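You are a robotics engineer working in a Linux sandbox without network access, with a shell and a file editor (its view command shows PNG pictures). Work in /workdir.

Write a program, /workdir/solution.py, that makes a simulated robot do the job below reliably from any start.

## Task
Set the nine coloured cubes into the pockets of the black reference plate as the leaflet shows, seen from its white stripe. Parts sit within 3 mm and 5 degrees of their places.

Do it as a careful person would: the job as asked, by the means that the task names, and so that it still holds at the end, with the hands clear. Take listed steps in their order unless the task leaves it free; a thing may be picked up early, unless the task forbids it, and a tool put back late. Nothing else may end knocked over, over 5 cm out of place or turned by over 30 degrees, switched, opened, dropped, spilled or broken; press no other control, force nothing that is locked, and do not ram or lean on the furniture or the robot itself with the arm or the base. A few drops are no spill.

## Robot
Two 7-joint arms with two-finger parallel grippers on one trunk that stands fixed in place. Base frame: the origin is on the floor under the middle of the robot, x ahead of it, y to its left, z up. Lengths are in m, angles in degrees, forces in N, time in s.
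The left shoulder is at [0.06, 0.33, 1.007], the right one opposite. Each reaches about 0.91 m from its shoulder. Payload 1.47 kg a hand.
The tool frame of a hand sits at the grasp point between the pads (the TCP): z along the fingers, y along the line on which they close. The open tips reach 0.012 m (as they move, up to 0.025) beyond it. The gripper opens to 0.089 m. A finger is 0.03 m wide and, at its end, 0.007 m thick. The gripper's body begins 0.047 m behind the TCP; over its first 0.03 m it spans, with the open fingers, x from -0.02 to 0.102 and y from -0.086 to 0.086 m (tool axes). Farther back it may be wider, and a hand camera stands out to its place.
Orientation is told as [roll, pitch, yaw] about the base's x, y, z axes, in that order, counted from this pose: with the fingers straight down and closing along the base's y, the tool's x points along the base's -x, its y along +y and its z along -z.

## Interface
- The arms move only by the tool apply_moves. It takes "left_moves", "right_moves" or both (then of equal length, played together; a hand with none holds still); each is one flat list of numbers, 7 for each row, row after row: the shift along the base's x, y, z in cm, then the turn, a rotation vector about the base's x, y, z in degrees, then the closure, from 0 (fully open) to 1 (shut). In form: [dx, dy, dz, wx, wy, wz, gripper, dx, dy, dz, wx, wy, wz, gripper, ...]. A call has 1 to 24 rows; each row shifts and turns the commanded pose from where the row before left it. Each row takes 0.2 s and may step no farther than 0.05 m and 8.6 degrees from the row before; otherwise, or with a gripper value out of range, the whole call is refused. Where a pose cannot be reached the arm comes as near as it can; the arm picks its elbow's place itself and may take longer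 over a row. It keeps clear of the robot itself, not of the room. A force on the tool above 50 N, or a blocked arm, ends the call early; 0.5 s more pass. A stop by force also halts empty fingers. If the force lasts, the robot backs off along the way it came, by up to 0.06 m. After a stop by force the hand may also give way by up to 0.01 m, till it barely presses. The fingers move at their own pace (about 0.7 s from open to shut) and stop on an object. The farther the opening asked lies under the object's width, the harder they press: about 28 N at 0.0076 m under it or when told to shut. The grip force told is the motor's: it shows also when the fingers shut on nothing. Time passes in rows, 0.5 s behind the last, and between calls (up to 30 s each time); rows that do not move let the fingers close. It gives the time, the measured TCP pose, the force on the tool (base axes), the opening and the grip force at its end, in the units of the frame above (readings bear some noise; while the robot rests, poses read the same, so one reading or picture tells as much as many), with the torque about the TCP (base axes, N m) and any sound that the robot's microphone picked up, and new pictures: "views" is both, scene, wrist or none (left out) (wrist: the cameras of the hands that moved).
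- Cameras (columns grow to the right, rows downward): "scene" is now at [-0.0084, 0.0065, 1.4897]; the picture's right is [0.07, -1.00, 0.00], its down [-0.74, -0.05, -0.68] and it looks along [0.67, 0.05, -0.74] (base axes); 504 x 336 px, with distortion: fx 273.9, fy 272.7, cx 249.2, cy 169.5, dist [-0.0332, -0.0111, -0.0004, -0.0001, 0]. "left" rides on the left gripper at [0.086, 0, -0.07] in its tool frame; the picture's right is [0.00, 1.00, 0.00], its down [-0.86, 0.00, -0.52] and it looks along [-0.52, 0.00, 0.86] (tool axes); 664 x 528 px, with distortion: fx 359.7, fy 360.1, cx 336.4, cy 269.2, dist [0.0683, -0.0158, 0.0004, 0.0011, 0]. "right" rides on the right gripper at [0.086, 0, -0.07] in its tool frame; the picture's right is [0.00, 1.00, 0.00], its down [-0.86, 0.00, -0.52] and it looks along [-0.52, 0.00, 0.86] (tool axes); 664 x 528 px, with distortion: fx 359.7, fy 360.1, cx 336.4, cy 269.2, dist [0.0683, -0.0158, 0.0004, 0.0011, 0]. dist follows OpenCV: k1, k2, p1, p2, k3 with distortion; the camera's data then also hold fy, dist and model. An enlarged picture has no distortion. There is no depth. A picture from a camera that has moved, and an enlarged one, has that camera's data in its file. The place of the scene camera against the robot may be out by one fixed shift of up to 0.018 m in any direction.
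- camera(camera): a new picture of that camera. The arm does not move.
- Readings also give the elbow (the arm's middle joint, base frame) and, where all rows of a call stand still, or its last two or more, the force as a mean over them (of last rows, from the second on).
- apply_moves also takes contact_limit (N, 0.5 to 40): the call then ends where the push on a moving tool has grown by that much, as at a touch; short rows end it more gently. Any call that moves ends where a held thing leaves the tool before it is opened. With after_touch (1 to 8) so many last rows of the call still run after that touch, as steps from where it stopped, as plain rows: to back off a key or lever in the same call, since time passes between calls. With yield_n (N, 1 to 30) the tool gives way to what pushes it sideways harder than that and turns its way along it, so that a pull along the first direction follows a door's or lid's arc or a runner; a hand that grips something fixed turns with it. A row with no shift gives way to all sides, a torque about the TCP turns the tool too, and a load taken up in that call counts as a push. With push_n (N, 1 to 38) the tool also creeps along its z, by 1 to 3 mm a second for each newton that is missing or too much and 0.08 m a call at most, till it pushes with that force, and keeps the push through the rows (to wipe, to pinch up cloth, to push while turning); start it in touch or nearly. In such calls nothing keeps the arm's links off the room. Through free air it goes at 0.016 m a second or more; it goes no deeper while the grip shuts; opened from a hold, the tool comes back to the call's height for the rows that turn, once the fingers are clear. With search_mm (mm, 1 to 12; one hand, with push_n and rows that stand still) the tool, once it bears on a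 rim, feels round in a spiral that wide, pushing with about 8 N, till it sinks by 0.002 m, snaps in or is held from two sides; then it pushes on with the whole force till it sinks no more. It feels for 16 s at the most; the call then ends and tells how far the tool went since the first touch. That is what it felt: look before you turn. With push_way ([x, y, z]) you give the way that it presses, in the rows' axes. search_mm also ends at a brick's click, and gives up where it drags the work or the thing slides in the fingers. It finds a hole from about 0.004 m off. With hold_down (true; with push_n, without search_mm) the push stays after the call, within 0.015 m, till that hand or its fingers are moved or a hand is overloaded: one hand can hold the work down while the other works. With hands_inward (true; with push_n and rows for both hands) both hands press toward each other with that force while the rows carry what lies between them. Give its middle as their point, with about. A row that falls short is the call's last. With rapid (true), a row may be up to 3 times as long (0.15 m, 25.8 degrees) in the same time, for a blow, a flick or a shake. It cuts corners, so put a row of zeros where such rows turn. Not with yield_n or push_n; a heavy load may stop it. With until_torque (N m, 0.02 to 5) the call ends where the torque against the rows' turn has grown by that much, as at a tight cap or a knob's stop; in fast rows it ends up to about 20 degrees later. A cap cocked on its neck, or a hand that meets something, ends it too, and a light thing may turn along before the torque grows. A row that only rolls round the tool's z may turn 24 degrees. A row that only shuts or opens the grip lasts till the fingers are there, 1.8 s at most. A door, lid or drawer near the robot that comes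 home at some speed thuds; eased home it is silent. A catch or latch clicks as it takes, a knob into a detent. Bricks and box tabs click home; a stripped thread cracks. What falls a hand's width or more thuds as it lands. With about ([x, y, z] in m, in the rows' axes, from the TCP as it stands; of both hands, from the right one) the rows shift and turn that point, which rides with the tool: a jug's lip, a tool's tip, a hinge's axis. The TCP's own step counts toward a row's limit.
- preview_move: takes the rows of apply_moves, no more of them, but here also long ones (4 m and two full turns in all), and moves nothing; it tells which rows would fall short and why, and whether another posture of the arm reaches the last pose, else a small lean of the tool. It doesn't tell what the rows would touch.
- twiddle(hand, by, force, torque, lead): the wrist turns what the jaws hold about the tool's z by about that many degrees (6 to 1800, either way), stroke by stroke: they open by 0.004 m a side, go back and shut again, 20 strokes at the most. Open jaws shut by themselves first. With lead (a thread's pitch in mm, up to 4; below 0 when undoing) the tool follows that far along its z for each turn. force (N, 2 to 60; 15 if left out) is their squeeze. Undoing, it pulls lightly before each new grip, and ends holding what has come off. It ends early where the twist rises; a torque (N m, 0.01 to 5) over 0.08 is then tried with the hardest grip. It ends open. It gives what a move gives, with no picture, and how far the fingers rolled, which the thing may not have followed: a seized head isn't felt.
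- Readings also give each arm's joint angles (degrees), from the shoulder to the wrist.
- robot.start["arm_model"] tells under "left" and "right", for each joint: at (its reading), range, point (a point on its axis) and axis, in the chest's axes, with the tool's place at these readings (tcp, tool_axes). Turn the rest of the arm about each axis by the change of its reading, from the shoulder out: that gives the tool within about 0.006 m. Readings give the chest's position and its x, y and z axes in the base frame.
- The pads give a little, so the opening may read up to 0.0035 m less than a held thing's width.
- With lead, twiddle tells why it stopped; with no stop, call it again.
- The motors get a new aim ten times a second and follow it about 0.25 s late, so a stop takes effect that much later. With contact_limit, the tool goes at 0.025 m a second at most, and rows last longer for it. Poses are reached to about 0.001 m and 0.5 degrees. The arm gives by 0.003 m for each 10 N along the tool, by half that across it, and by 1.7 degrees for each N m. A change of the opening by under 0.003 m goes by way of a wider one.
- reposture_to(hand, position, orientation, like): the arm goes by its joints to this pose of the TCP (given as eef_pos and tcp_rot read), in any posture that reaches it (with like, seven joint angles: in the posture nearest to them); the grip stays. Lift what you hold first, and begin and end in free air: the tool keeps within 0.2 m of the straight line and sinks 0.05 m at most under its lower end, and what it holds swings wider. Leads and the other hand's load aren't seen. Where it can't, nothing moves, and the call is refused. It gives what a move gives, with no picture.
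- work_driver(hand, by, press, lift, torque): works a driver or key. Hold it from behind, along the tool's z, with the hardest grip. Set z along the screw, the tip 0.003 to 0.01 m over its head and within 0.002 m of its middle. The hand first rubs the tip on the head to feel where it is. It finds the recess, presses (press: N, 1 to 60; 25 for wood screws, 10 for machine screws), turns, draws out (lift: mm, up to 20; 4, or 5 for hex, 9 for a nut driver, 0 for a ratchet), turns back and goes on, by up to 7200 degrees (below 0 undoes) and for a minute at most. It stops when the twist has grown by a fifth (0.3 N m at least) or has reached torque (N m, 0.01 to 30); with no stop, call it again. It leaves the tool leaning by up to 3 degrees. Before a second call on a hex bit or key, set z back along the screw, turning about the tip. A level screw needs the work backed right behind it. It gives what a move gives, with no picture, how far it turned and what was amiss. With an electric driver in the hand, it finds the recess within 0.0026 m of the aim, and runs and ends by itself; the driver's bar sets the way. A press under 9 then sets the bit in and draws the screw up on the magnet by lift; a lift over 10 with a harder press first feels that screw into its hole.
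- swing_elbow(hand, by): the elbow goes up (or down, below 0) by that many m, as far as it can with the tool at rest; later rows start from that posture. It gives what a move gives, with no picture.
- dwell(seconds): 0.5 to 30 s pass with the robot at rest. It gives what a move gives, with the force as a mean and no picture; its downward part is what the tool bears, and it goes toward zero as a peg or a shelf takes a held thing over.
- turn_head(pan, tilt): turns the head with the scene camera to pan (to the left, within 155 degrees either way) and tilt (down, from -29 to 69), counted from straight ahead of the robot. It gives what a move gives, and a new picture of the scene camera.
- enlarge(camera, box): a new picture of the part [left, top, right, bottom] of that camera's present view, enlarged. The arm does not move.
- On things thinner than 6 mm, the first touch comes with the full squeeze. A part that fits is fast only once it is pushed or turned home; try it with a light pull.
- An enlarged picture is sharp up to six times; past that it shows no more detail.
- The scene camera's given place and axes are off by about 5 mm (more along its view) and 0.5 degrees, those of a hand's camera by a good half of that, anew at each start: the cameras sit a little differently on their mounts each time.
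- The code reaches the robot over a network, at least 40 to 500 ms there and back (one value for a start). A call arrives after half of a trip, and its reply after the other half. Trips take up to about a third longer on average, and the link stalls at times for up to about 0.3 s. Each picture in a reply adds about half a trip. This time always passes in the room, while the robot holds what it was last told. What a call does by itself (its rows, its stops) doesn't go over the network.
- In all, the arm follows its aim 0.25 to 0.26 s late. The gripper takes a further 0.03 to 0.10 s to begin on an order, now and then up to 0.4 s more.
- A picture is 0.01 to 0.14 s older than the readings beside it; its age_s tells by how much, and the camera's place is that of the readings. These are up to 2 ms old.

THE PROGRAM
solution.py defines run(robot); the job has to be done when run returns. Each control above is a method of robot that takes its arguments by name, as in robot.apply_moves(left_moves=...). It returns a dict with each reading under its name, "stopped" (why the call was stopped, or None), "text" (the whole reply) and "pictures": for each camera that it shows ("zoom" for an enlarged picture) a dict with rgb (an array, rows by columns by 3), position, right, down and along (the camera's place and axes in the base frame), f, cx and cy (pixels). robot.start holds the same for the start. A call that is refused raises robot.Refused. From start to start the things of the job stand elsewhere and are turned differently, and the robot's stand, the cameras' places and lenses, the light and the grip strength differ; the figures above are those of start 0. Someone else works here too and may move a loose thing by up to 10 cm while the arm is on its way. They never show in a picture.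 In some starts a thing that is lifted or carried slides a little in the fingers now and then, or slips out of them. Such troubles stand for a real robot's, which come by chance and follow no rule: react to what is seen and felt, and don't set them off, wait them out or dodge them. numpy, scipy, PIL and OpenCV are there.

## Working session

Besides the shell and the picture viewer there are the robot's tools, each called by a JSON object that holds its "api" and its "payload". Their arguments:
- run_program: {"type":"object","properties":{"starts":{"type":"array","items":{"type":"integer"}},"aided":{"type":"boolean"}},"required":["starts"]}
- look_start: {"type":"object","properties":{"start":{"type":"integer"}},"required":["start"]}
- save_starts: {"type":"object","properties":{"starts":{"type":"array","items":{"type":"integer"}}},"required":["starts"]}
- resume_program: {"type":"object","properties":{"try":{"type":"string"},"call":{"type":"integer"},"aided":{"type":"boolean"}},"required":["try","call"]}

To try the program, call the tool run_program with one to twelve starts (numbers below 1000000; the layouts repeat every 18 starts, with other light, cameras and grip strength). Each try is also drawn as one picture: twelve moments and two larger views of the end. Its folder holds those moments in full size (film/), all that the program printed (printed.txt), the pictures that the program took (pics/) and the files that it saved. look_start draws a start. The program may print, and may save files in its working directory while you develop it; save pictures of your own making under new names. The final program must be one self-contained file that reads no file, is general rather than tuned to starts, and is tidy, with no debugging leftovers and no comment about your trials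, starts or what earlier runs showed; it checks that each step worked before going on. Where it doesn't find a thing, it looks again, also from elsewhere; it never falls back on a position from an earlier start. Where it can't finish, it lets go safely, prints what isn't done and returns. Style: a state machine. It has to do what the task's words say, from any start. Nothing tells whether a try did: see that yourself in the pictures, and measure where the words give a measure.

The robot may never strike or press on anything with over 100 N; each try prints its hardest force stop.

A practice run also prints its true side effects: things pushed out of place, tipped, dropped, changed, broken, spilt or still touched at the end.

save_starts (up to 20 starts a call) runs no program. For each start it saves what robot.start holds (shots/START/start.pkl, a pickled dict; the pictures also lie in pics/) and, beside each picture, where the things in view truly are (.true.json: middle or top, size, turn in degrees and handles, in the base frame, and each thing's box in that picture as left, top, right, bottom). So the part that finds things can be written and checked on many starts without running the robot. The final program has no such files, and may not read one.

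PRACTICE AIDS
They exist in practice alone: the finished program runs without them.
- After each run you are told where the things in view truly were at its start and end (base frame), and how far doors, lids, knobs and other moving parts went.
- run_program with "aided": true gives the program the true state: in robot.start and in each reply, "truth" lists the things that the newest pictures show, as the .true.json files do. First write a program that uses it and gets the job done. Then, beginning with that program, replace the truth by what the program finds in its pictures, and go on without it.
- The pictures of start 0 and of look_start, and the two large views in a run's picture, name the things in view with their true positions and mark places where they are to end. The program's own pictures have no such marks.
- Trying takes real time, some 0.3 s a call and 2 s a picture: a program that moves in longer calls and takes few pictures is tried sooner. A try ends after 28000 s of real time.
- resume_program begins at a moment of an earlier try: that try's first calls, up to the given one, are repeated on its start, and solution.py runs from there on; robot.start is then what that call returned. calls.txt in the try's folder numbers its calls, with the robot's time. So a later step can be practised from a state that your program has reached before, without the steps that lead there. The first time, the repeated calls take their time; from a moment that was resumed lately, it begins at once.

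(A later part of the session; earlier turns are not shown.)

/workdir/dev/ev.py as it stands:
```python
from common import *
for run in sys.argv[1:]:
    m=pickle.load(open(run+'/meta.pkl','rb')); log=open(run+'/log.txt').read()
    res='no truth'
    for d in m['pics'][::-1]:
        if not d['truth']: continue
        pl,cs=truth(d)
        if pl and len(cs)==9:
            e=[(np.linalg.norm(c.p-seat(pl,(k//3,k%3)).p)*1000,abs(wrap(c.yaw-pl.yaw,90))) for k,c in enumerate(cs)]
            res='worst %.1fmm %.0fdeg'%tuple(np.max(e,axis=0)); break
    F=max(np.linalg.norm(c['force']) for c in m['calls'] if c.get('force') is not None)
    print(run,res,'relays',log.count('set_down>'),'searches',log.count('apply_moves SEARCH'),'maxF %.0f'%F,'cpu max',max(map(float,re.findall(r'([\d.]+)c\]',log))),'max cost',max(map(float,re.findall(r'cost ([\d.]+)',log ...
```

{"api": "run_program", "payload": {"starts": [18,22,24,29,30,31,33,35], "aided": true}}

```text
start 18: the program ran to its end; ended at 431 s after 258 calls; force stops 0; side effects: none; picture: runs/012_start18/film.png
truly, at the start (base frame, m): reference plate middle [0.584, 0.27, 0.859], turned 172.0 degrees; reference cube middle [0.671, -0.227, 0.865], turned 177.0 degrees; reference cube middle [0.638, -0.103, 0.869], turned -88.0 degrees; reference cube middle [0.473, -0.102, 0.865], turned 157.0 degrees; reference cube middle [0.551, -0.196, 0.865], turned 34.0 degrees; reference cube middle [0.611, -0.205, 0.865], turned -100.0 degrees; reference cube middle [0.471, 0.086, 0.865], turned -73.0 degrees; reference cube middle [0.586, -0.103, 0.869], turned -95.0 degrees; reference cube middle [0.594, -0.031, 0.869], turned -18.0 degrees; reference cube middle [0.633, 0.047, 0.869],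 turned -168.0 degrees; shallow tray middle [0.585, -0.035, 0.857], turned -90.0 degrees; screwdriver button middle [0.725, -0.312, 0.965], slid to -0.0 (shut 0.0, open 0.002); electric screwdriver middle [0.741, -0.261, 0.938], turned 72.0 degrees
truly, at the end (base frame, m): reference plate middle [0.584, 0.27, 0.859], turned 172.0 degrees; reference cube middle [0.624, 0.212, 0.873], turned 172.0 degrees; reference cube middle [0.577, 0.218, 0.873], turned -98.0 degrees; reference cube middle [0.531, 0.224, 0.873], turned 172.0 degrees; reference cube middle [0.63, 0.257, 0.873], turned 172.0 degrees; reference cube middle [0.583, 0.264, 0.873], turned -8.0 degrees; reference cube middle [0.536, 0.271, 0.873], turned -8.0 degrees; reference cube middle [0.637, 0.304, 0.873], turned -98.0 degrees; reference cube middle [0.591, 0.311, 0.873], turned 82.0 degrees; reference cube middle [0.543, 0.318, 0.873], turned -98.0 degrees
truly, parts that move: screwdriver button slides from 0 (shut) to 2 (open) mm: -0 at the start, -0 to -0 on the way, -0 at the end; screwdriver bit turns from 0 (shut) to 360 (open) degrees: 0 at the start, 0 to 0 on the way, 0 at the end; power switch turns from 0 (shut) to 90 (open) degrees: 90 at the start, 90 to 90 on the way, 90 at the end; clamp switch turns from -25 (shut) to 25 (open) degrees: -25 at the start, -25 to -25 on the way, -25 at the end
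All nine cubes sit in their pockets. | setbacks 0 searches 1

start 22: the program ran to its end; ended at 378 s after 249 calls; force stops 0; side effects: none; picture: runs/012_start22/film.png
truly, at the start (base frame, m): reference plate middle [0.479, 0.325, 0.859], turned -33.0 degrees; reference cube middle [0.484, 0.016, 0.869], turned -98.0 degrees; reference cube middle [0.474, -0.153, 0.865], turned -67.0 degrees; reference cube middle [0.528, -0.199, 0.865], turned 0.0 degrees; reference cube middle [0.538, 0.016, 0.869], turned -83.0 degrees; reference cube middle [0.422, 0.025, 0.869], turned -161.0 degrees; reference cube middle [0.431, 0.083, 0.869], turned -84.0 degrees; reference cube middle [0.523, -0.042, 0.869], turned 22.0 degrees; reference cube middle [0.37, 0.026, 0.865], turned -25.0 degrees; reference cube middle [0.477, 0.16, 0.865], turned -58.0 degrees; shallow tray middle [0.485, 0.015, 0.857], turned -90.0 degrees; electric screwdriver middle [0.641, -0.211, 0.938], turned 72.0 degrees; screwdriver stand middle [0.647, -0.193, 0.889], turned -108.0 degrees
truly, at the end (base frame, m): reference plate middle [0.477, 0.322, 0.859], turned -34.0 degrees; reference cube middle [0.467, 0.393, 0.873], turned -34.0 degrees; reference cube middle [0.507, 0.366, 0.873], turned -34.0 degrees; reference cube middle [0.546, 0.339, 0.873], turned 56.0 degrees; reference cube middle [0.442, 0.354, 0.873], turned -34.0 degrees; reference cube middle [0.482, 0.327, 0.873], turned -124.0 degrees; reference cube middle [0.52, 0.301, 0.873], turned -34.0 degrees; reference cube middle [0.416, 0.314, 0.873], turned 57.0 degrees; reference cube middle [0.455, 0.288, 0.873], turned 56.0 degrees; reference cube middle [0.494, 0.262, 0.873], turned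 -34.0 degrees; data cable middle [0.678, 0.515, 0.969]; clamp switch middle [0.682, -0.448, 0.926], turned to -25.0 degrees (shut -25.0, open 25.0); scan button middle [0.69, -0.568, 0.912], slid to -0.0 (shut 0.0, open 0.004); turn button middle [0.69, -0.508, 0.912], slid to -0.0 (shut 0.0, open 0.004)
truly, parts that move: clamp switch turns from -25 (shut) to 25 (open) degrees: -25 at the start, -25 to -25 on the way, -25 at the end; scan button slides from 0 (shut) to 4 (open) mm: -0 at the start, -0 to -0 on the way, -0 at the end; turn button slides from 0 (shut) to 4 (open) mm: -0 at the start, -0 to -0 on the way, -0 at the end; power switch turns from 0 (shut) to 90 (open) degrees: 90 at the start, 90 to 90 on the way, 90 at the end; screwdriver bit turns from 0 (shut) to 360 (open) degrees: 0 at the start, 0 to 0 on the way, 0 at the end
The fingers did not get hold of the purple cube. | All nine cubes sit in their pockets. | setbacks 1 searches 0

start 24: the program ran to its end; ended at 519 s after 289 calls; force stops 0; side effects: none; picture: runs/012_start24/film.png
truly, at the start (base frame, m): reference plate middle [0.634, 0.176, 0.859], turned -113.0 degrees; reference cube middle [0.527, -0.109, 0.865], turned 111.0 degrees; reference cube middle [0.708, -0.293, 0.865], turned -174.0 degrees; reference cube middle [0.69, -0.019, 0.869], turned -83.0 degrees; reference cube middle [0.695, -0.108, 0.869], turned 104.0 degrees; reference cube middle [0.524, -0.051, 0.865], turned 63.0 degrees; reference cube middle [0.642, -0.15, 0.869], turned 161.0 degrees; reference cube middle [0.652, -0.244, 0.865], turned 108.0 degrees; reference cube middle [0.635, -0.019, 0.869], turned -91.0 degrees; reference cube middle [0.631, -0.069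, 0.869], turned 67.0 degrees; shallow tray middle [0.635, -0.085, 0.857], turned -90.0 degrees
truly, at the end (base frame, m): reference plate middle [0.634, 0.176, 0.859], turned -113.0 degrees; reference cube middle [0.702, 0.198, 0.873], turned 157.0 degrees; reference cube middle [0.684, 0.155, 0.873], turned -23.0 degrees; reference cube middle [0.666, 0.112, 0.873], turned -23.0 degrees; reference cube middle [0.659, 0.217, 0.873], turned 157.0 degrees; reference cube middle [0.641, 0.173, 0.873], turned 157.0 degrees; reference cube middle [0.622, 0.13, 0.873], turned 158.0 degrees; reference cube middle [0.616, 0.236, 0.873], turned -113.0 degrees; reference cube middle [0.597, 0.192, 0.873], turned -23.0 degrees; reference cube middle [0.578, 0.148, 0.873], turned 157.0 degrees
truly, parts that move: screwdriver button slides from 0 (shut) to 2 (open) mm: -0 at the start, -0 to -0 on the way, -0 at the end; power switch turns from 0 (shut) to 90 (open) degrees: 90 at the start, 90 to 90 on the way, 90 at the end; clamp switch turns from -25 (shut) to 25 (open) degrees: -25 at the start, -25 to -25 on the way, -25 at the end; screwdriver bit turns from 0 (shut) to 360 (open) degrees: 0 at the start, 0 to 0 on the way, 0 at the end
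The white cube is not under the hand. | All nine cubes sit in their pockets. | setbacks 1 searches 0

start 29: the program ran to its end; ended at 378 s after 242 calls; force stops 0; side effects: none; picture: runs/012_start29/film.png
truly, at the start (base frame, m): reference plate middle [0.612, 0.105, 0.859], turned 44.0 degrees; reference cube middle [0.593, -0.166, 0.869], turned 124.0 degrees; reference cube middle [0.688, -0.349, 0.865], turned -128.0 degrees; reference cube middle [0.667, -0.23, 0.869], turned 70.0 degrees; reference cube middle [0.52, -0.156, 0.865], turned 79.0 degrees; reference cube middle [0.598, -0.234, 0.869], turned -86.0 degrees; reference cube middle [0.666, -0.174, 0.869], turned -10.0 degrees; reference cube middle [0.662, -0.302, 0.865], turned -90.0 degrees; reference cube middle [0.676, -0.102, 0.869], turned 151.0 degrees; reference cube middle [0.574, -0.339, 0.865], turned -54.0 degrees; shallow tray middle [0.648, -0.164, 0.857], turned -88.0 degrees
truly, at the end (base frame, m): reference plate middle [0.611, 0.104, 0.859], turned 45.0 degrees; reference cube middle [0.54, 0.107, 0.873], turned 135.0 degrees; reference cube middle [0.573, 0.142, 0.873], turned -45.0 degrees; reference cube middle [0.606, 0.174, 0.873], turned 135.0 degrees; reference cube middle [0.574, 0.075, 0.873], turned 45.0 degrees; reference cube middle [0.606, 0.109, 0.873], turned -45.0 degrees; reference cube middle [0.64, 0.142, 0.873], turned 45.0 degrees; reference cube middle [0.607, 0.042, 0.873], turned -135.0 degrees; reference cube middle [0.64, 0.076, 0.873], turned -135.0 degrees; reference cube middle [0.673, 0.109, 0.873], turned 45.0 degrees
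truly, parts that move: screwdriver button slides from 0 (shut) to 2 (open) mm: -0 at the start, -0 to -0 on the way, -0 at the end; power switch turns from 0 (shut) to 90 (open) degrees: 90 at the start, 90 to 90 on the way, 90 at the end; screwdriver bit turns from 0 (shut) to 360 (open) degrees: 0 at the start, 0 to 0 on the way, 0 at the end
The fingers did not get hold of the green cube. | All nine cubes sit in their pockets. | setbacks 1 searches 3

start 30: the program ran to its end; ended at 362 s after 234 calls; force stops 0; side effects: none; picture: runs/012_start30/film.png
truly, at the start (base frame, m): reference plate middle [0.586, 0.096, 0.859], turned 150.0 degrees; reference cube middle [0.584, -0.184, 0.869], turned -98.0 degrees; reference cube middle [0.544, -0.043, 0.865], turned 100.0 degrees; reference cube middle [0.64, -0.119, 0.869], turned -83.0 degrees; reference cube middle [0.643, -0.328, 0.865], turned 161.0 degrees; reference cube middle [0.619, -0.379, 0.865], turned -21.0 degrees; reference cube middle [0.537, -0.102, 0.869], turned -19.0 degrees; reference cube middle [0.635, -0.204, 0.869], turned -115.0 degrees; reference cube middle [0.592, -0.32, 0.865], turned -159.0 degrees; reference cube middle [0.473, -0.076, 0.865], turned 85.0 degrees; shallow tray middle [0.585, -0.185, 0.857], turned -90.0 degrees; screwdriver button middle [0.725, -0.462, 0.965], slid to -0.0 (shut 0.0, open 0.002); electric screwdriver middle [0.741, -0.411, 0.938], turned 72.0 degrees
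truly, at the end (base frame, m): reference plate middle [0.586, 0.095, 0.859], turned 150.0 degrees; reference cube middle [0.6, 0.026, 0.873], turned -120.0 degrees; reference cube middle [0.559, 0.049, 0.873], turned 60.0 degrees; reference cube middle [0.518, 0.072, 0.873], turned -120.0 degrees; reference cube middle [0.623, 0.067, 0.873], turned 150.0 degrees; reference cube middle [0.582, 0.09, 0.873], turned -30.0 degrees; reference cube middle [0.541, 0.114, 0.873], turned 60.0 degrees; reference cube middle [0.646, 0.107, 0.873], turned -30.0 degrees; reference cube middle [0.605, 0.132, 0.873], turned -120.0 degrees; reference cube middle [0.566, 0.154, 0.873], turned 150.0 degrees; index card middle [0.62, 0.71, 0.85], turned -86.0 degrees
truly, parts that move: screwdriver button slides from 0 (shut) to 2 (open) mm: -0 at the start, -0 to -0 on the way, -0 at the end; power switch turns from 0 (shut) to 90 (open) degrees: 90 at the start, 90 to 90 on the way, 90 at the end; clamp switch turns from -25 (shut) to 25 (open) degrees: -25 at the start, -25 to -25 on the way, -25 at the end; screwdriver bit turns from 0 (shut) to 360 (open) degrees: 0 at the start, 0 to 0 on the way, 0 at the end
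All nine cubes sit in their pockets. | setbacks 0 searches 1

start 31: the program ran to its end; ended at 441 s after 243 calls; force stops 0; side effects: none; picture: runs/012_start31/film.png
truly, at the start (base frame, m): reference plate middle [0.555, 0.115, 0.859], turned -91.0 degrees; reference cube middle [0.422, -0.007, 0.865], turned -100.0 degrees; reference cube middle [0.424, -0.158, 0.865], turned -85.0 degrees; reference cube middle [0.433, 0.113, 0.865], turned -99.0 degrees; reference cube middle [0.548, -0.148, 0.869], turned 109.0 degrees; reference cube middle [0.592, -0.263, 0.865], turned -179.0 degrees; reference cube middle [0.489, -0.107, 0.869], turned 122.0 degrees; reference cube middle [0.489, -0.189, 0.869], turned 127.0 degrees; reference cube middle [0.547, -0.082, 0.869], turned -83.0 degrees; reference cube middle [0.576, -0.33, 0.865], turned -89.0 degrees; shallow tray middle [0.544, -0.128, 0.857], turned -87.0 degrees; electric screwdriver middle [0.691, -0.361, 0.938], turned 72.0 degrees
truly, at the end (base frame, m): reference plate middle [0.555, 0.115, 0.859], turned -91.0 degrees; reference cube middle [0.608, 0.16, 0.873], turned -2.0 degrees; reference cube middle [0.608, 0.113, 0.873], turned -1.0 degrees; reference cube middle [0.606, 0.066, 0.873], turned -91.0 degrees; reference cube middle [0.562, 0.161, 0.873], turned 89.0 degrees; reference cube middle [0.561, 0.114, 0.873], turned 179.0 degrees; reference cube middle [0.56, 0.067, 0.873], turned 89.0 degrees; reference cube middle [0.515, 0.163, 0.873], turned 179.0 degrees; reference cube middle [0.514, 0.115, 0.873], turned -91.0 degrees; reference cube middle [0.513, 0.068, 0.873], turned -1.0 degrees; screwdriver button middle [0.675, -0.412, 0.965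], slid to -0.0 (shut 0.0, open 0.002); index card middle [0.57, 0.76, 0.85], turned -86.0 degrees
truly, parts that move: screwdriver button slides from 0 (shut) to 2 (open) mm: -0 at the start, -0 to -0 on the way, -0 at the end; power switch turns from 0 (shut) to 90 (open) degrees: 90 at the start, 90 to 90 on the way, 90 at the end; screwdriver bit turns from 0 (shut) to 360 (open) degrees: 0 at the start, 0 to 0 on the way, 0 at the end; clamp switch turns from -25 (shut) to 25 (open) degrees: -25 at the start, -25 to -25 on the way, -25 at the end
The white cube needs another way into its pocket. | The red cube is not where it was. | All nine cubes sit in their pockets. | setbacks 2 searches 1

start 33: the program ran to its end; ended at 492 s after 286 calls; force stops 0; side effects: none; picture: runs/012_start33/film.png
truly, at the start (base frame, m): reference plate middle [0.627, 0.232, 0.859], turned 128.0 degrees; reference cube middle [0.631, -0.251, 0.865], turned 164.0 degrees; reference cube middle [0.695, -0.079, 0.869], turned 120.0 degrees; reference cube middle [0.702, 0.087, 0.865], turned -82.0 degrees; reference cube middle [0.713, -0.244, 0.865], turned 19.0 degrees; reference cube middle [0.518, -0.1, 0.865], turned 177.0 degrees; reference cube middle [0.659, -0.151, 0.869], turned -154.0 degrees; reference cube middle [0.52, 0.001, 0.865], turned 8.0 degrees; reference cube middle [0.697, -0.304, 0.865], turned 12.0 degrees; reference cube middle [0.619, -0.092, 0.869], turned 20.0 degrees; shallow tray middle [0.635, -0.085, 0.857], turned -90.0 degrees
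truly, at the end (base frame, m): reference plate middle [0.625, 0.233, 0.859], turned 129.0 degrees; reference cube middle [0.614, 0.164, 0.873], turned -141.0 degrees; reference cube middle [0.583, 0.199, 0.873], turned -140.0 degrees; reference cube middle [0.554, 0.236, 0.873], turned -51.0 degrees; reference cube middle [0.649, 0.192, 0.873], turned 39.0 degrees; reference cube middle [0.62, 0.23, 0.873], turned -141.0 degrees; reference cube middle [0.59, 0.266, 0.873], turned -51.0 degrees; reference cube middle [0.686, 0.223, 0.873], turned 39.0 degrees; reference cube middle [0.656, 0.26, 0.873], turned 39.0 degrees; reference cube middle [0.625, 0.295, 0.873], turned 39.0 degrees
truly, parts that move: screwdriver button slides from 0 (shut) to 2 (open) mm: -0 at the start, -0 to -0 on the way, -0 at the end; power switch turns from 0 (shut) to 90 (open) degrees: 90 at the start, 90 to 90 on the way, 90 at the end; clamp switch turns from -25 (shut) to 25 (open) degrees: -25 at the start, -25 to -25 on the way, -25 at the end; screwdriver bit turns from 0 (shut) to 360 (open) degrees: 0 at the start, 0 to 0 on the way, 0 at the end; tools drawer slides from 0 (shut) to 380 (open) mm: 0 at the start, 0 to 0 on the way, 0 at the end
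   preview ['row 9, 10 (row 9: joint 1 at its end (1 is at the shoulder); short by 0.101 m | All nine cubes sit in their pockets. | setbacks 0 searches 2

start 35: the program ran to its end; ended at 455 s after 283 calls; force stops 0; side effects: none; picture: runs/012_start35/film.png
truly, at the start (base frame, m): reference plate middle [0.521, 0.193, 0.859], turned -9.0 degrees; reference cube middle [0.492, -0.075, 0.869], turned 30.0 degrees; reference cube middle [0.623, -0.257, 0.865], turned 8.0 degrees; reference cube middle [0.59, -0.019, 0.869], turned -83.0 degrees; reference cube middle [0.431, -0.087, 0.865], turned 91.0 degrees; reference cube middle [0.562, -0.282, 0.865], turned 15.0 degrees; reference cube middle [0.541, -0.095, 0.869], turned -87.0 degrees; reference cube middle [0.482, -0.263, 0.865], turned -113.0 degrees; reference cube middle [0.501, -0.165, 0.869], turned -56.0 degrees; reference cube middle [0.424, -0.014, 0.865], turned 125.0 degrees; shallow tray middle [0.535, -0.085, 0.857], turned -90.0 degrees; electric screwdriver middle [0.691, -0.311, 0.938], turned 72.0 degrees; screwdriver stand middle [0.697, -0.293, 0.889], turned -108.0 degrees
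truly, at the end (base frame, m): reference plate middle [0.519, 0.193, 0.859], turned -10.0 degrees; reference cube middle [0.481, 0.253, 0.873], turned -9.0 degrees; reference cube middle [0.528, 0.245, 0.873], turned -10.0 degrees; reference cube middle [0.574, 0.238, 0.873], turned -10.0 degrees; reference cube middle [0.473, 0.207, 0.873], turned 80.0 degrees; reference cube middle [0.52, 0.199, 0.873], turned 81.0 degrees; reference cube middle [0.567, 0.191, 0.873], turned -100.0 degrees; reference cube middle [0.466, 0.16, 0.873], turned -100.0 degrees; reference cube middle [0.513, 0.152, 0.873], turned -99.0 degrees; reference cube middle [0.558, 0.145, 0.873], turned 80.0 degrees
truly, parts that move: screwdriver button slides from 0 (shut) to 2 (open) mm: -0 at the start, -0 to -0 on the way, -0 at the end; power switch turns from 0 (shut) to 90 (open) degrees: 90 at the start, 90 to 90 on the way, 90 at the end; clamp switch turns from -25 (shut) to 25 (open) degrees: -25 at the start, -25 to -25 on the way, -25 at the end; turn button slides from 0 (shut) to 4 (open) mm: -0 at the start, -0 to -0 on the way, -0 at the end; screwdriver bit turns from 0 (shut) to 360 (open) degrees: 0 at the start, 0 to 0 on the way, 0 at the end
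   preview ['row 8, 9, 10 (row 8: joint 1 at its end (1 is at the shoulder); short by 0.06 | The white cube is not where it was. | The yellow cube needs another way into its pocket. | The orange cube cannot go into its pocket from here. | All nine cubes sit in their pockets. | setbacks 3 searches 1
```

```bash
cd /workdir && python dev/ev.py runs/012* | cut -c1-250; for p in "24 not under" "31 another way" "35 another way" "35 cannot go" "22 did not get hold"; do set -- $p; n=$1; shift; echo "--- $n"; grep -B2 -A2 "$*" runs/012_start$n/log.txt | cut -c1-200; done
```

```text
runs/012_start18 worst 1.4mm 0deg relays 1 searches 1 maxF 4 cpu max 3.4 max cost 4.9
runs/012_start22 worst 1.6mm 1deg relays 0 searches 0 maxF 10 cpu max 2.0 max cost 1.5
runs/012_start24 worst 1.6mm 1deg relays 3 searches 0 maxF 4 cpu max 2.2 max cost 4.0
runs/012_start29 worst 1.3mm 0deg relays 0 searches 3 maxF 4 cpu max 1.8 max cost 6.0
runs/012_start30 worst 2.1mm 0deg relays 0 searches 1 maxF 4 cpu max 3.3 max cost 6.2
runs/012_start31 worst 1.6mm 1deg relays 0 searches 1 maxF 5 cpu max 1.9 max cost 1.0
runs/012_start33 worst 2.3mm 1deg relays 3 searches 2 maxF 5 cpu max 4.2 max cost 6.6
runs/012_start35 worst 1.3mm 1deg relays 2 searches 1 maxF 5 cpu max 1.7 max cost 4.9
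--- 24
[39 64s 1.4c] survey>CHOOSE re(637 -21 867) or(701 -111 866) ye(645 -153 867) gr(525 -112 867) bl(524 -53 865) pi(654 -247 864) br(632 -71 868) wh(710 -295 865)
[40 64s 0.3c] choose>APPROACH white right (14, 0.0, 0.046) pick (704.1 -295.6 893.1 y6.1 t14.0) tw-3 drop (564.0 68.0 895.4 y-0.0 t14.0) tw38 spot True cost 4.0
The white cube is not under the hand.
[43 72s 1.6c] approach>SURVEY (710.1 -295.0 865.0 y-83.9 t0.2) (14, 0.0, 0.046)
[47 79s 1.5c] survey>CHOOSE re(638 -21 867) or(700 -111 866) ye(645 -153 867) gr(525 -112 867) bl(524 -53 865) pi(654 -247 864) br(632 -71 868) wh(632 -308 865)
--- 31
[44 75s 1.0c] approach>GRASP (424.6 -157.7 864.9 y5.1 t0.2) (0, 0.0, 0.046)
[47 82s 0.0c] grasp>CARRY off [-0.2  0.7 -0.8] w30.0
The white cube needs another way into its pocket.
[50 88s 0.8c] carry>CARRY held [ 0.6 -0.6 24.7] [ 0.  0. -0.] off [-0.6  1.8 55. ]
[52 94s 0.9c] carry>ALIGN held [ 0.5  0.3 24.7] [ 0.  0. -0.] off [-1.2  1.6 54.2]
--- 35
[125 190s 0.8c] approach>GRASP (541.0 -95.2 869.3 y-87.1 t0.1) (0, 0.0, 0.046)
[128 195s 0.0c] grasp>CARRY off [-0.2 -0.5  0.5] w29.9
The yellow cube needs another way into its pocket.
[131 201s 0.8c] carry>CARRY held [-0.2  0.2 27.2] [ 0.   0.  -0.1] off [ 0.4 -0.8 52.6]
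[133 205s 0.8c] carry>ALIGN held [-0.7  0.5 27.3] [ 0.   0.  -0.1] off [ 0.9 -1.1 52.2]
--- 35
[172 269s 0.6c] approach>GRASP (431.3 -87.1 865.0 y-89.3 t0.1) (0, 0.0, 0.046)
[175 275s 0.0c] grasp>CARRY off [ 0.5 -1.  -0.3] w29.8
The orange cube cannot go into its pocket from here.
[178 280s 0.8c] carry>DIVERT held [ 3.4 -0.2 21.3] [0. 0. 0.] off [ 0.3 -1.8 51.1]
[178 280s 0.3c] divert>CARRY orange left (0, 0.0, 0.046) pick (431.3 -87.1 890.9 y0.7 t0.0) tw49 drop (506.0 -84.0 893.2 y-0.0 t0.0) tw43 spot True cost 0.2
--- 22
[19 20s 0.0c] choose>APPROACH purple left (14, 0.0, 0.046) pick (521.6 -198.9 894.8 y0.5 t14.0) tw49 drop (543.8 339.0 901.3 y57.3 t14.0) tw56 spot False cost 1.5
[22 29s 0.7c] approach>GRASP (528.1 -198.4 865.9 y-89.2 t0.1) (14, 0.0, 0.046)
The fingers did not get hold of the purple cube.
[26 36s 0.0c] grasp>SURVEY off [ 0.1 -0.5  0.2] w45.6
[32 43s 2.0c] survey>CHOOSE re(371 26 864) or(541 16 866) ye(434 85 865) gr(485 16 868) bl(424 25 866) pu(472 -249 868) pi(526 -42 866) br(473 159 870) wh(475 -153 865)
```

```bash
cd /workdir && python dev/t11.py 1 runs/012* | cut -c1-200; cat dev/t12.py | head -30; python dev/t12.py runs/012* | cut -c1-200 | tail -12; grep -E "align>|insert>|call" runs/012_start22/log.txt | cut -c1-170
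```

```text
   30/252_left pink [ 0.5  0.2  5.4 15.7  0.6]
   35/211_left orange [ 1.9 -0.3 -4.3 -0.1  0.7]
   35/233_right orange [ 4.5  1.  -6.  -0.4  0.7]
84 3 0.1710746685663859 [('30/252_left', 2)]
from common import *
for run in sys.argv[1:]:
    print(run); last=None; rows={}
    for d in shots(run):
        if d['holds'] and d['truth'] and d['state']=='align':
            pl,cs=truth(d); T=d['tool']; t=min(cs,key=lambda c:np.linalg.norm(c.p-T.p))
            v=view_of(d); f=fit_held_cube(v,T,d['held']); v.open=v.covering([f.pose.place(SIGNS*(CUBE/2+0.001))])
            filled=[d['pockets'][c] for c in d['seated']]; mask=clear_of_cubes(v,d['plate'],filled)
            g=fit_outline(v,v.darkness,plate_outline,d['plate'],PLATE_ON_BENCH,[0.008,0.004,0.002],mask)
            pk=d['pockets'][d['colour']]; L=Pose((0,0,0),turn('z',T.yaw))
            eh=L.local(f.pose.p-t.p)*1000; ep=L.local(seat(g.pose,pk).p-seat(pl,pk).p)*1000
            rows.setdefault((d['colour'],d['name'][-4:],d['lean'],round(wrap(T.yaw-pl.yaw)/90)),[]).append(np.r_[eh,ep,(eh-ep)[:2],g.support*10,g.seen*10,wrap(g.pose.yaw-pl.yaw)])
    for k,r in rows.items():
        m=np.mean(r,axis=0); print('%-32s'%(k,),len(r),'held',m[:3],'pocket',m[3:6],'REL',m[6:8],m[8:])
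runs/012_start18
[45 68s 0.1c] align>INSERT held [ 0.9 -0.1 29.5] [-0. 14.  0.] off [ 0.5 -0.4 13.5] plate (478.7 324.3 868.3 y-32.6 t0.0)
   call 46 apply_moves  touch in row 6 (
[47 88s 0.0c] insert>RELEASE held [ 0.9 -0.1 29.5] [-0. 14.  0.] off [-1.8 -4.4 -0.1]
[72 123s 0.7c] align>INSERT held [ 1.1 -0.  25.4] [ 0.   0.  -0.1] off [-0.2 -0.2 15.2] plate (477.2 321.6 868.6 y-33.7 t0.0)
[73 126s 0.0c] insert>RELEASE held [ 1.1 -0.  25.4] [ 0.   0.  -0.1] off [ 0.5  0.1 -0.1]
[99 160s 1.0c] align>INSERT held [ 0.6 -0.2 26.4] [0.  0.  0.1] off [-0.6  0.4 13.1] plate (477.2 321.6 868.2 y-33.7 t0.0)
[100 164s 0.0c] insert>RELEASE held [ 0.6 -0.2 26.4] [0.  0.  0.1] off [-0.1  0.9  0.2]
[123 193s 0.7c] align>INSERT held [ 1.4 -0.2 25.7] [ 0.   0.  -0.2] off [-0.3 -0.6 14.1] plate (476.8 321.9 868.5 y-33.7 t0.0)
[124 196s 0.0c] insert>RELEASE held [ 1.4 -0.2 25.7] [ 0.   0.  -0.2] off [0.3 0.3 0.2]
[144 225s 0.4c] align>INSERT held [-0.3  0.2 25.5] [ 0.   0.  -0.1] off [-0.4  0.5 14.4] plate (477.3 321.6 868.6 y-33.7 t0.0)
[145 228s 0.0c] insert>RELEASE held [-0.3  0.2 25.5] [ 0.   0.  -0.1] off [-0.4  1.1 -0.2]
[168 260s 0.8c] align>INSERT held [-0.8 -0.3 25.1] [ 0.  0. -0.] off [ 0.2  0.3 14.6] plate (477.2 321.9 868.3 y-33.6 t0.0)
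   call 169 apply_moves  touch in row 10 
[169 263s 0.0c] insert>RELEASE held [-0.8 -0.3 25.1] [ 0.  0. -0.] off [0.1 0.  0.5]
[192 291s 1.0c] align>INSERT held [-0.7 -0.2 27. ] [ 0.   0.  -0.2] off [-0.1  0.  14.2] plate (476.8 321.7 869.0 y-33.7 t0.0)
[193 294s 0.0c] insert>RELEASE held [-0.7 -0.2 27. ] [ 0.   0.  -0.2] off [0.9 0.1 0.1]
[213 322s 0.5c] align>INSERT held [-0.3 -0.  25.9] [ 0.   0.  -0.3] off [-0.1  0.4 12.9] plate (477.0 321.9 868.3 y-33.7 t0.0)
[214 326s 0.0c] insert>RELEASE held [-0.3 -0.  25.9] [ 0.   0.  -0.3] off [-0.4  0.5 -0.1]
[236 358s 1.2c] align>INSERT held [ 0.2 -0.1 26.3] [ 0.  0. -0.] off [ 0.   0.6 14.4] plate (477.1 321.8 868.5 y-33.7 t0.0)
[237 361s 0.0c] insert>RELEASE held [ 0.2 -0.1 26.3] [ 0.  0. -0.] off [ 0.2 -0.2 -0. ]Traceback (most recent call last):
  File "/workdir/dev/t12.py", line 8, in <module>
    filled=[d['pockets'][c] for c in d['seated']]; mask=clear_of_cubes(v,d['plate'],filled)
                                                        ^^^^^^^^^^^^^^
NameError: name 'clear_of_cubes' is not defined
```

```bash
cd /workdir && ls && ls dev runs | head -100 && wc -l dev/p*.py && cat dev/build.sh
```

```text
dev
pics
runs
shots
solution.py
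start0
dev:
ba.py
base.py
basec.py
build.sh
col.py
common.py
edit.py
ev.py
k1.py
kin.py
lst.py
m0.png
m1.png
m2.png
m2.py
meas.py
mont.py
mounts.pkl
obs.pkl
p1_old.py
p1_v010.py
p1_vision.py
p2_plan.py
p3_job.py
p3_v010.py
p4_debug.py
show.py
sol.py
t.png
t1.py
t10.py
t11.py
t12.py
t13.py
t14.py
t15.py
t16.py
t17.py
t18.py
t19.py
t2.png
t2.py
t20.py
t21.py
t22.py
t3.py
t4.py
t5.py
t6.py
t7.py
t8.py
t9.py
tile.py
vis0.py
warm.py

runs:
002_start1
003_start0
004_start0
005_start0
006_start1
006_start2
006_start3
006_start4
006_start5
006_start6
006_start7
006_start8
006_start9
007_start1
008_start19
008_start23
008_start26
009_start20
009_start26
009_start28
009_start34
010_start18
010_start21
010_start22
010_start24
010_start25
010_start27
010_start29
010_start30
010_start31
010_start32
010_start33
010_start35
011_start35
012_start18
012_start22
012_start24
012_start29
012_start30
012_start31
012_start33
012_start35
   747 dev/p1_old.py
   776 dev/p1_v010.py
   807 dev/p1_vision.py
   384 dev/p2_plan.py
   481 dev/p3_job.py
   457 dev/p3_v010.py
    72 dev/p4_debug.py
  3724 total
#!/bin/bash
# usage: dev/build.sh [final]
cd /workdir
if [ "$1" = final ]; then cat dev/p1_vision.py dev/p2_plan.py dev/p3_job.py > solution.py
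else cat dev/p1_vision.py dev/p2_plan.py dev/p3_job.py dev/p4_debug.py > solution.py; fi
cat dev/p1_vision.py dev/p2_plan.py dev/p3_job.py > dev/sol.py
python -c "import ast;ast.parse(open('solution.py').read());import sys;sys.path.insert(0,'dev');import sol" && wc -l solution.py
```

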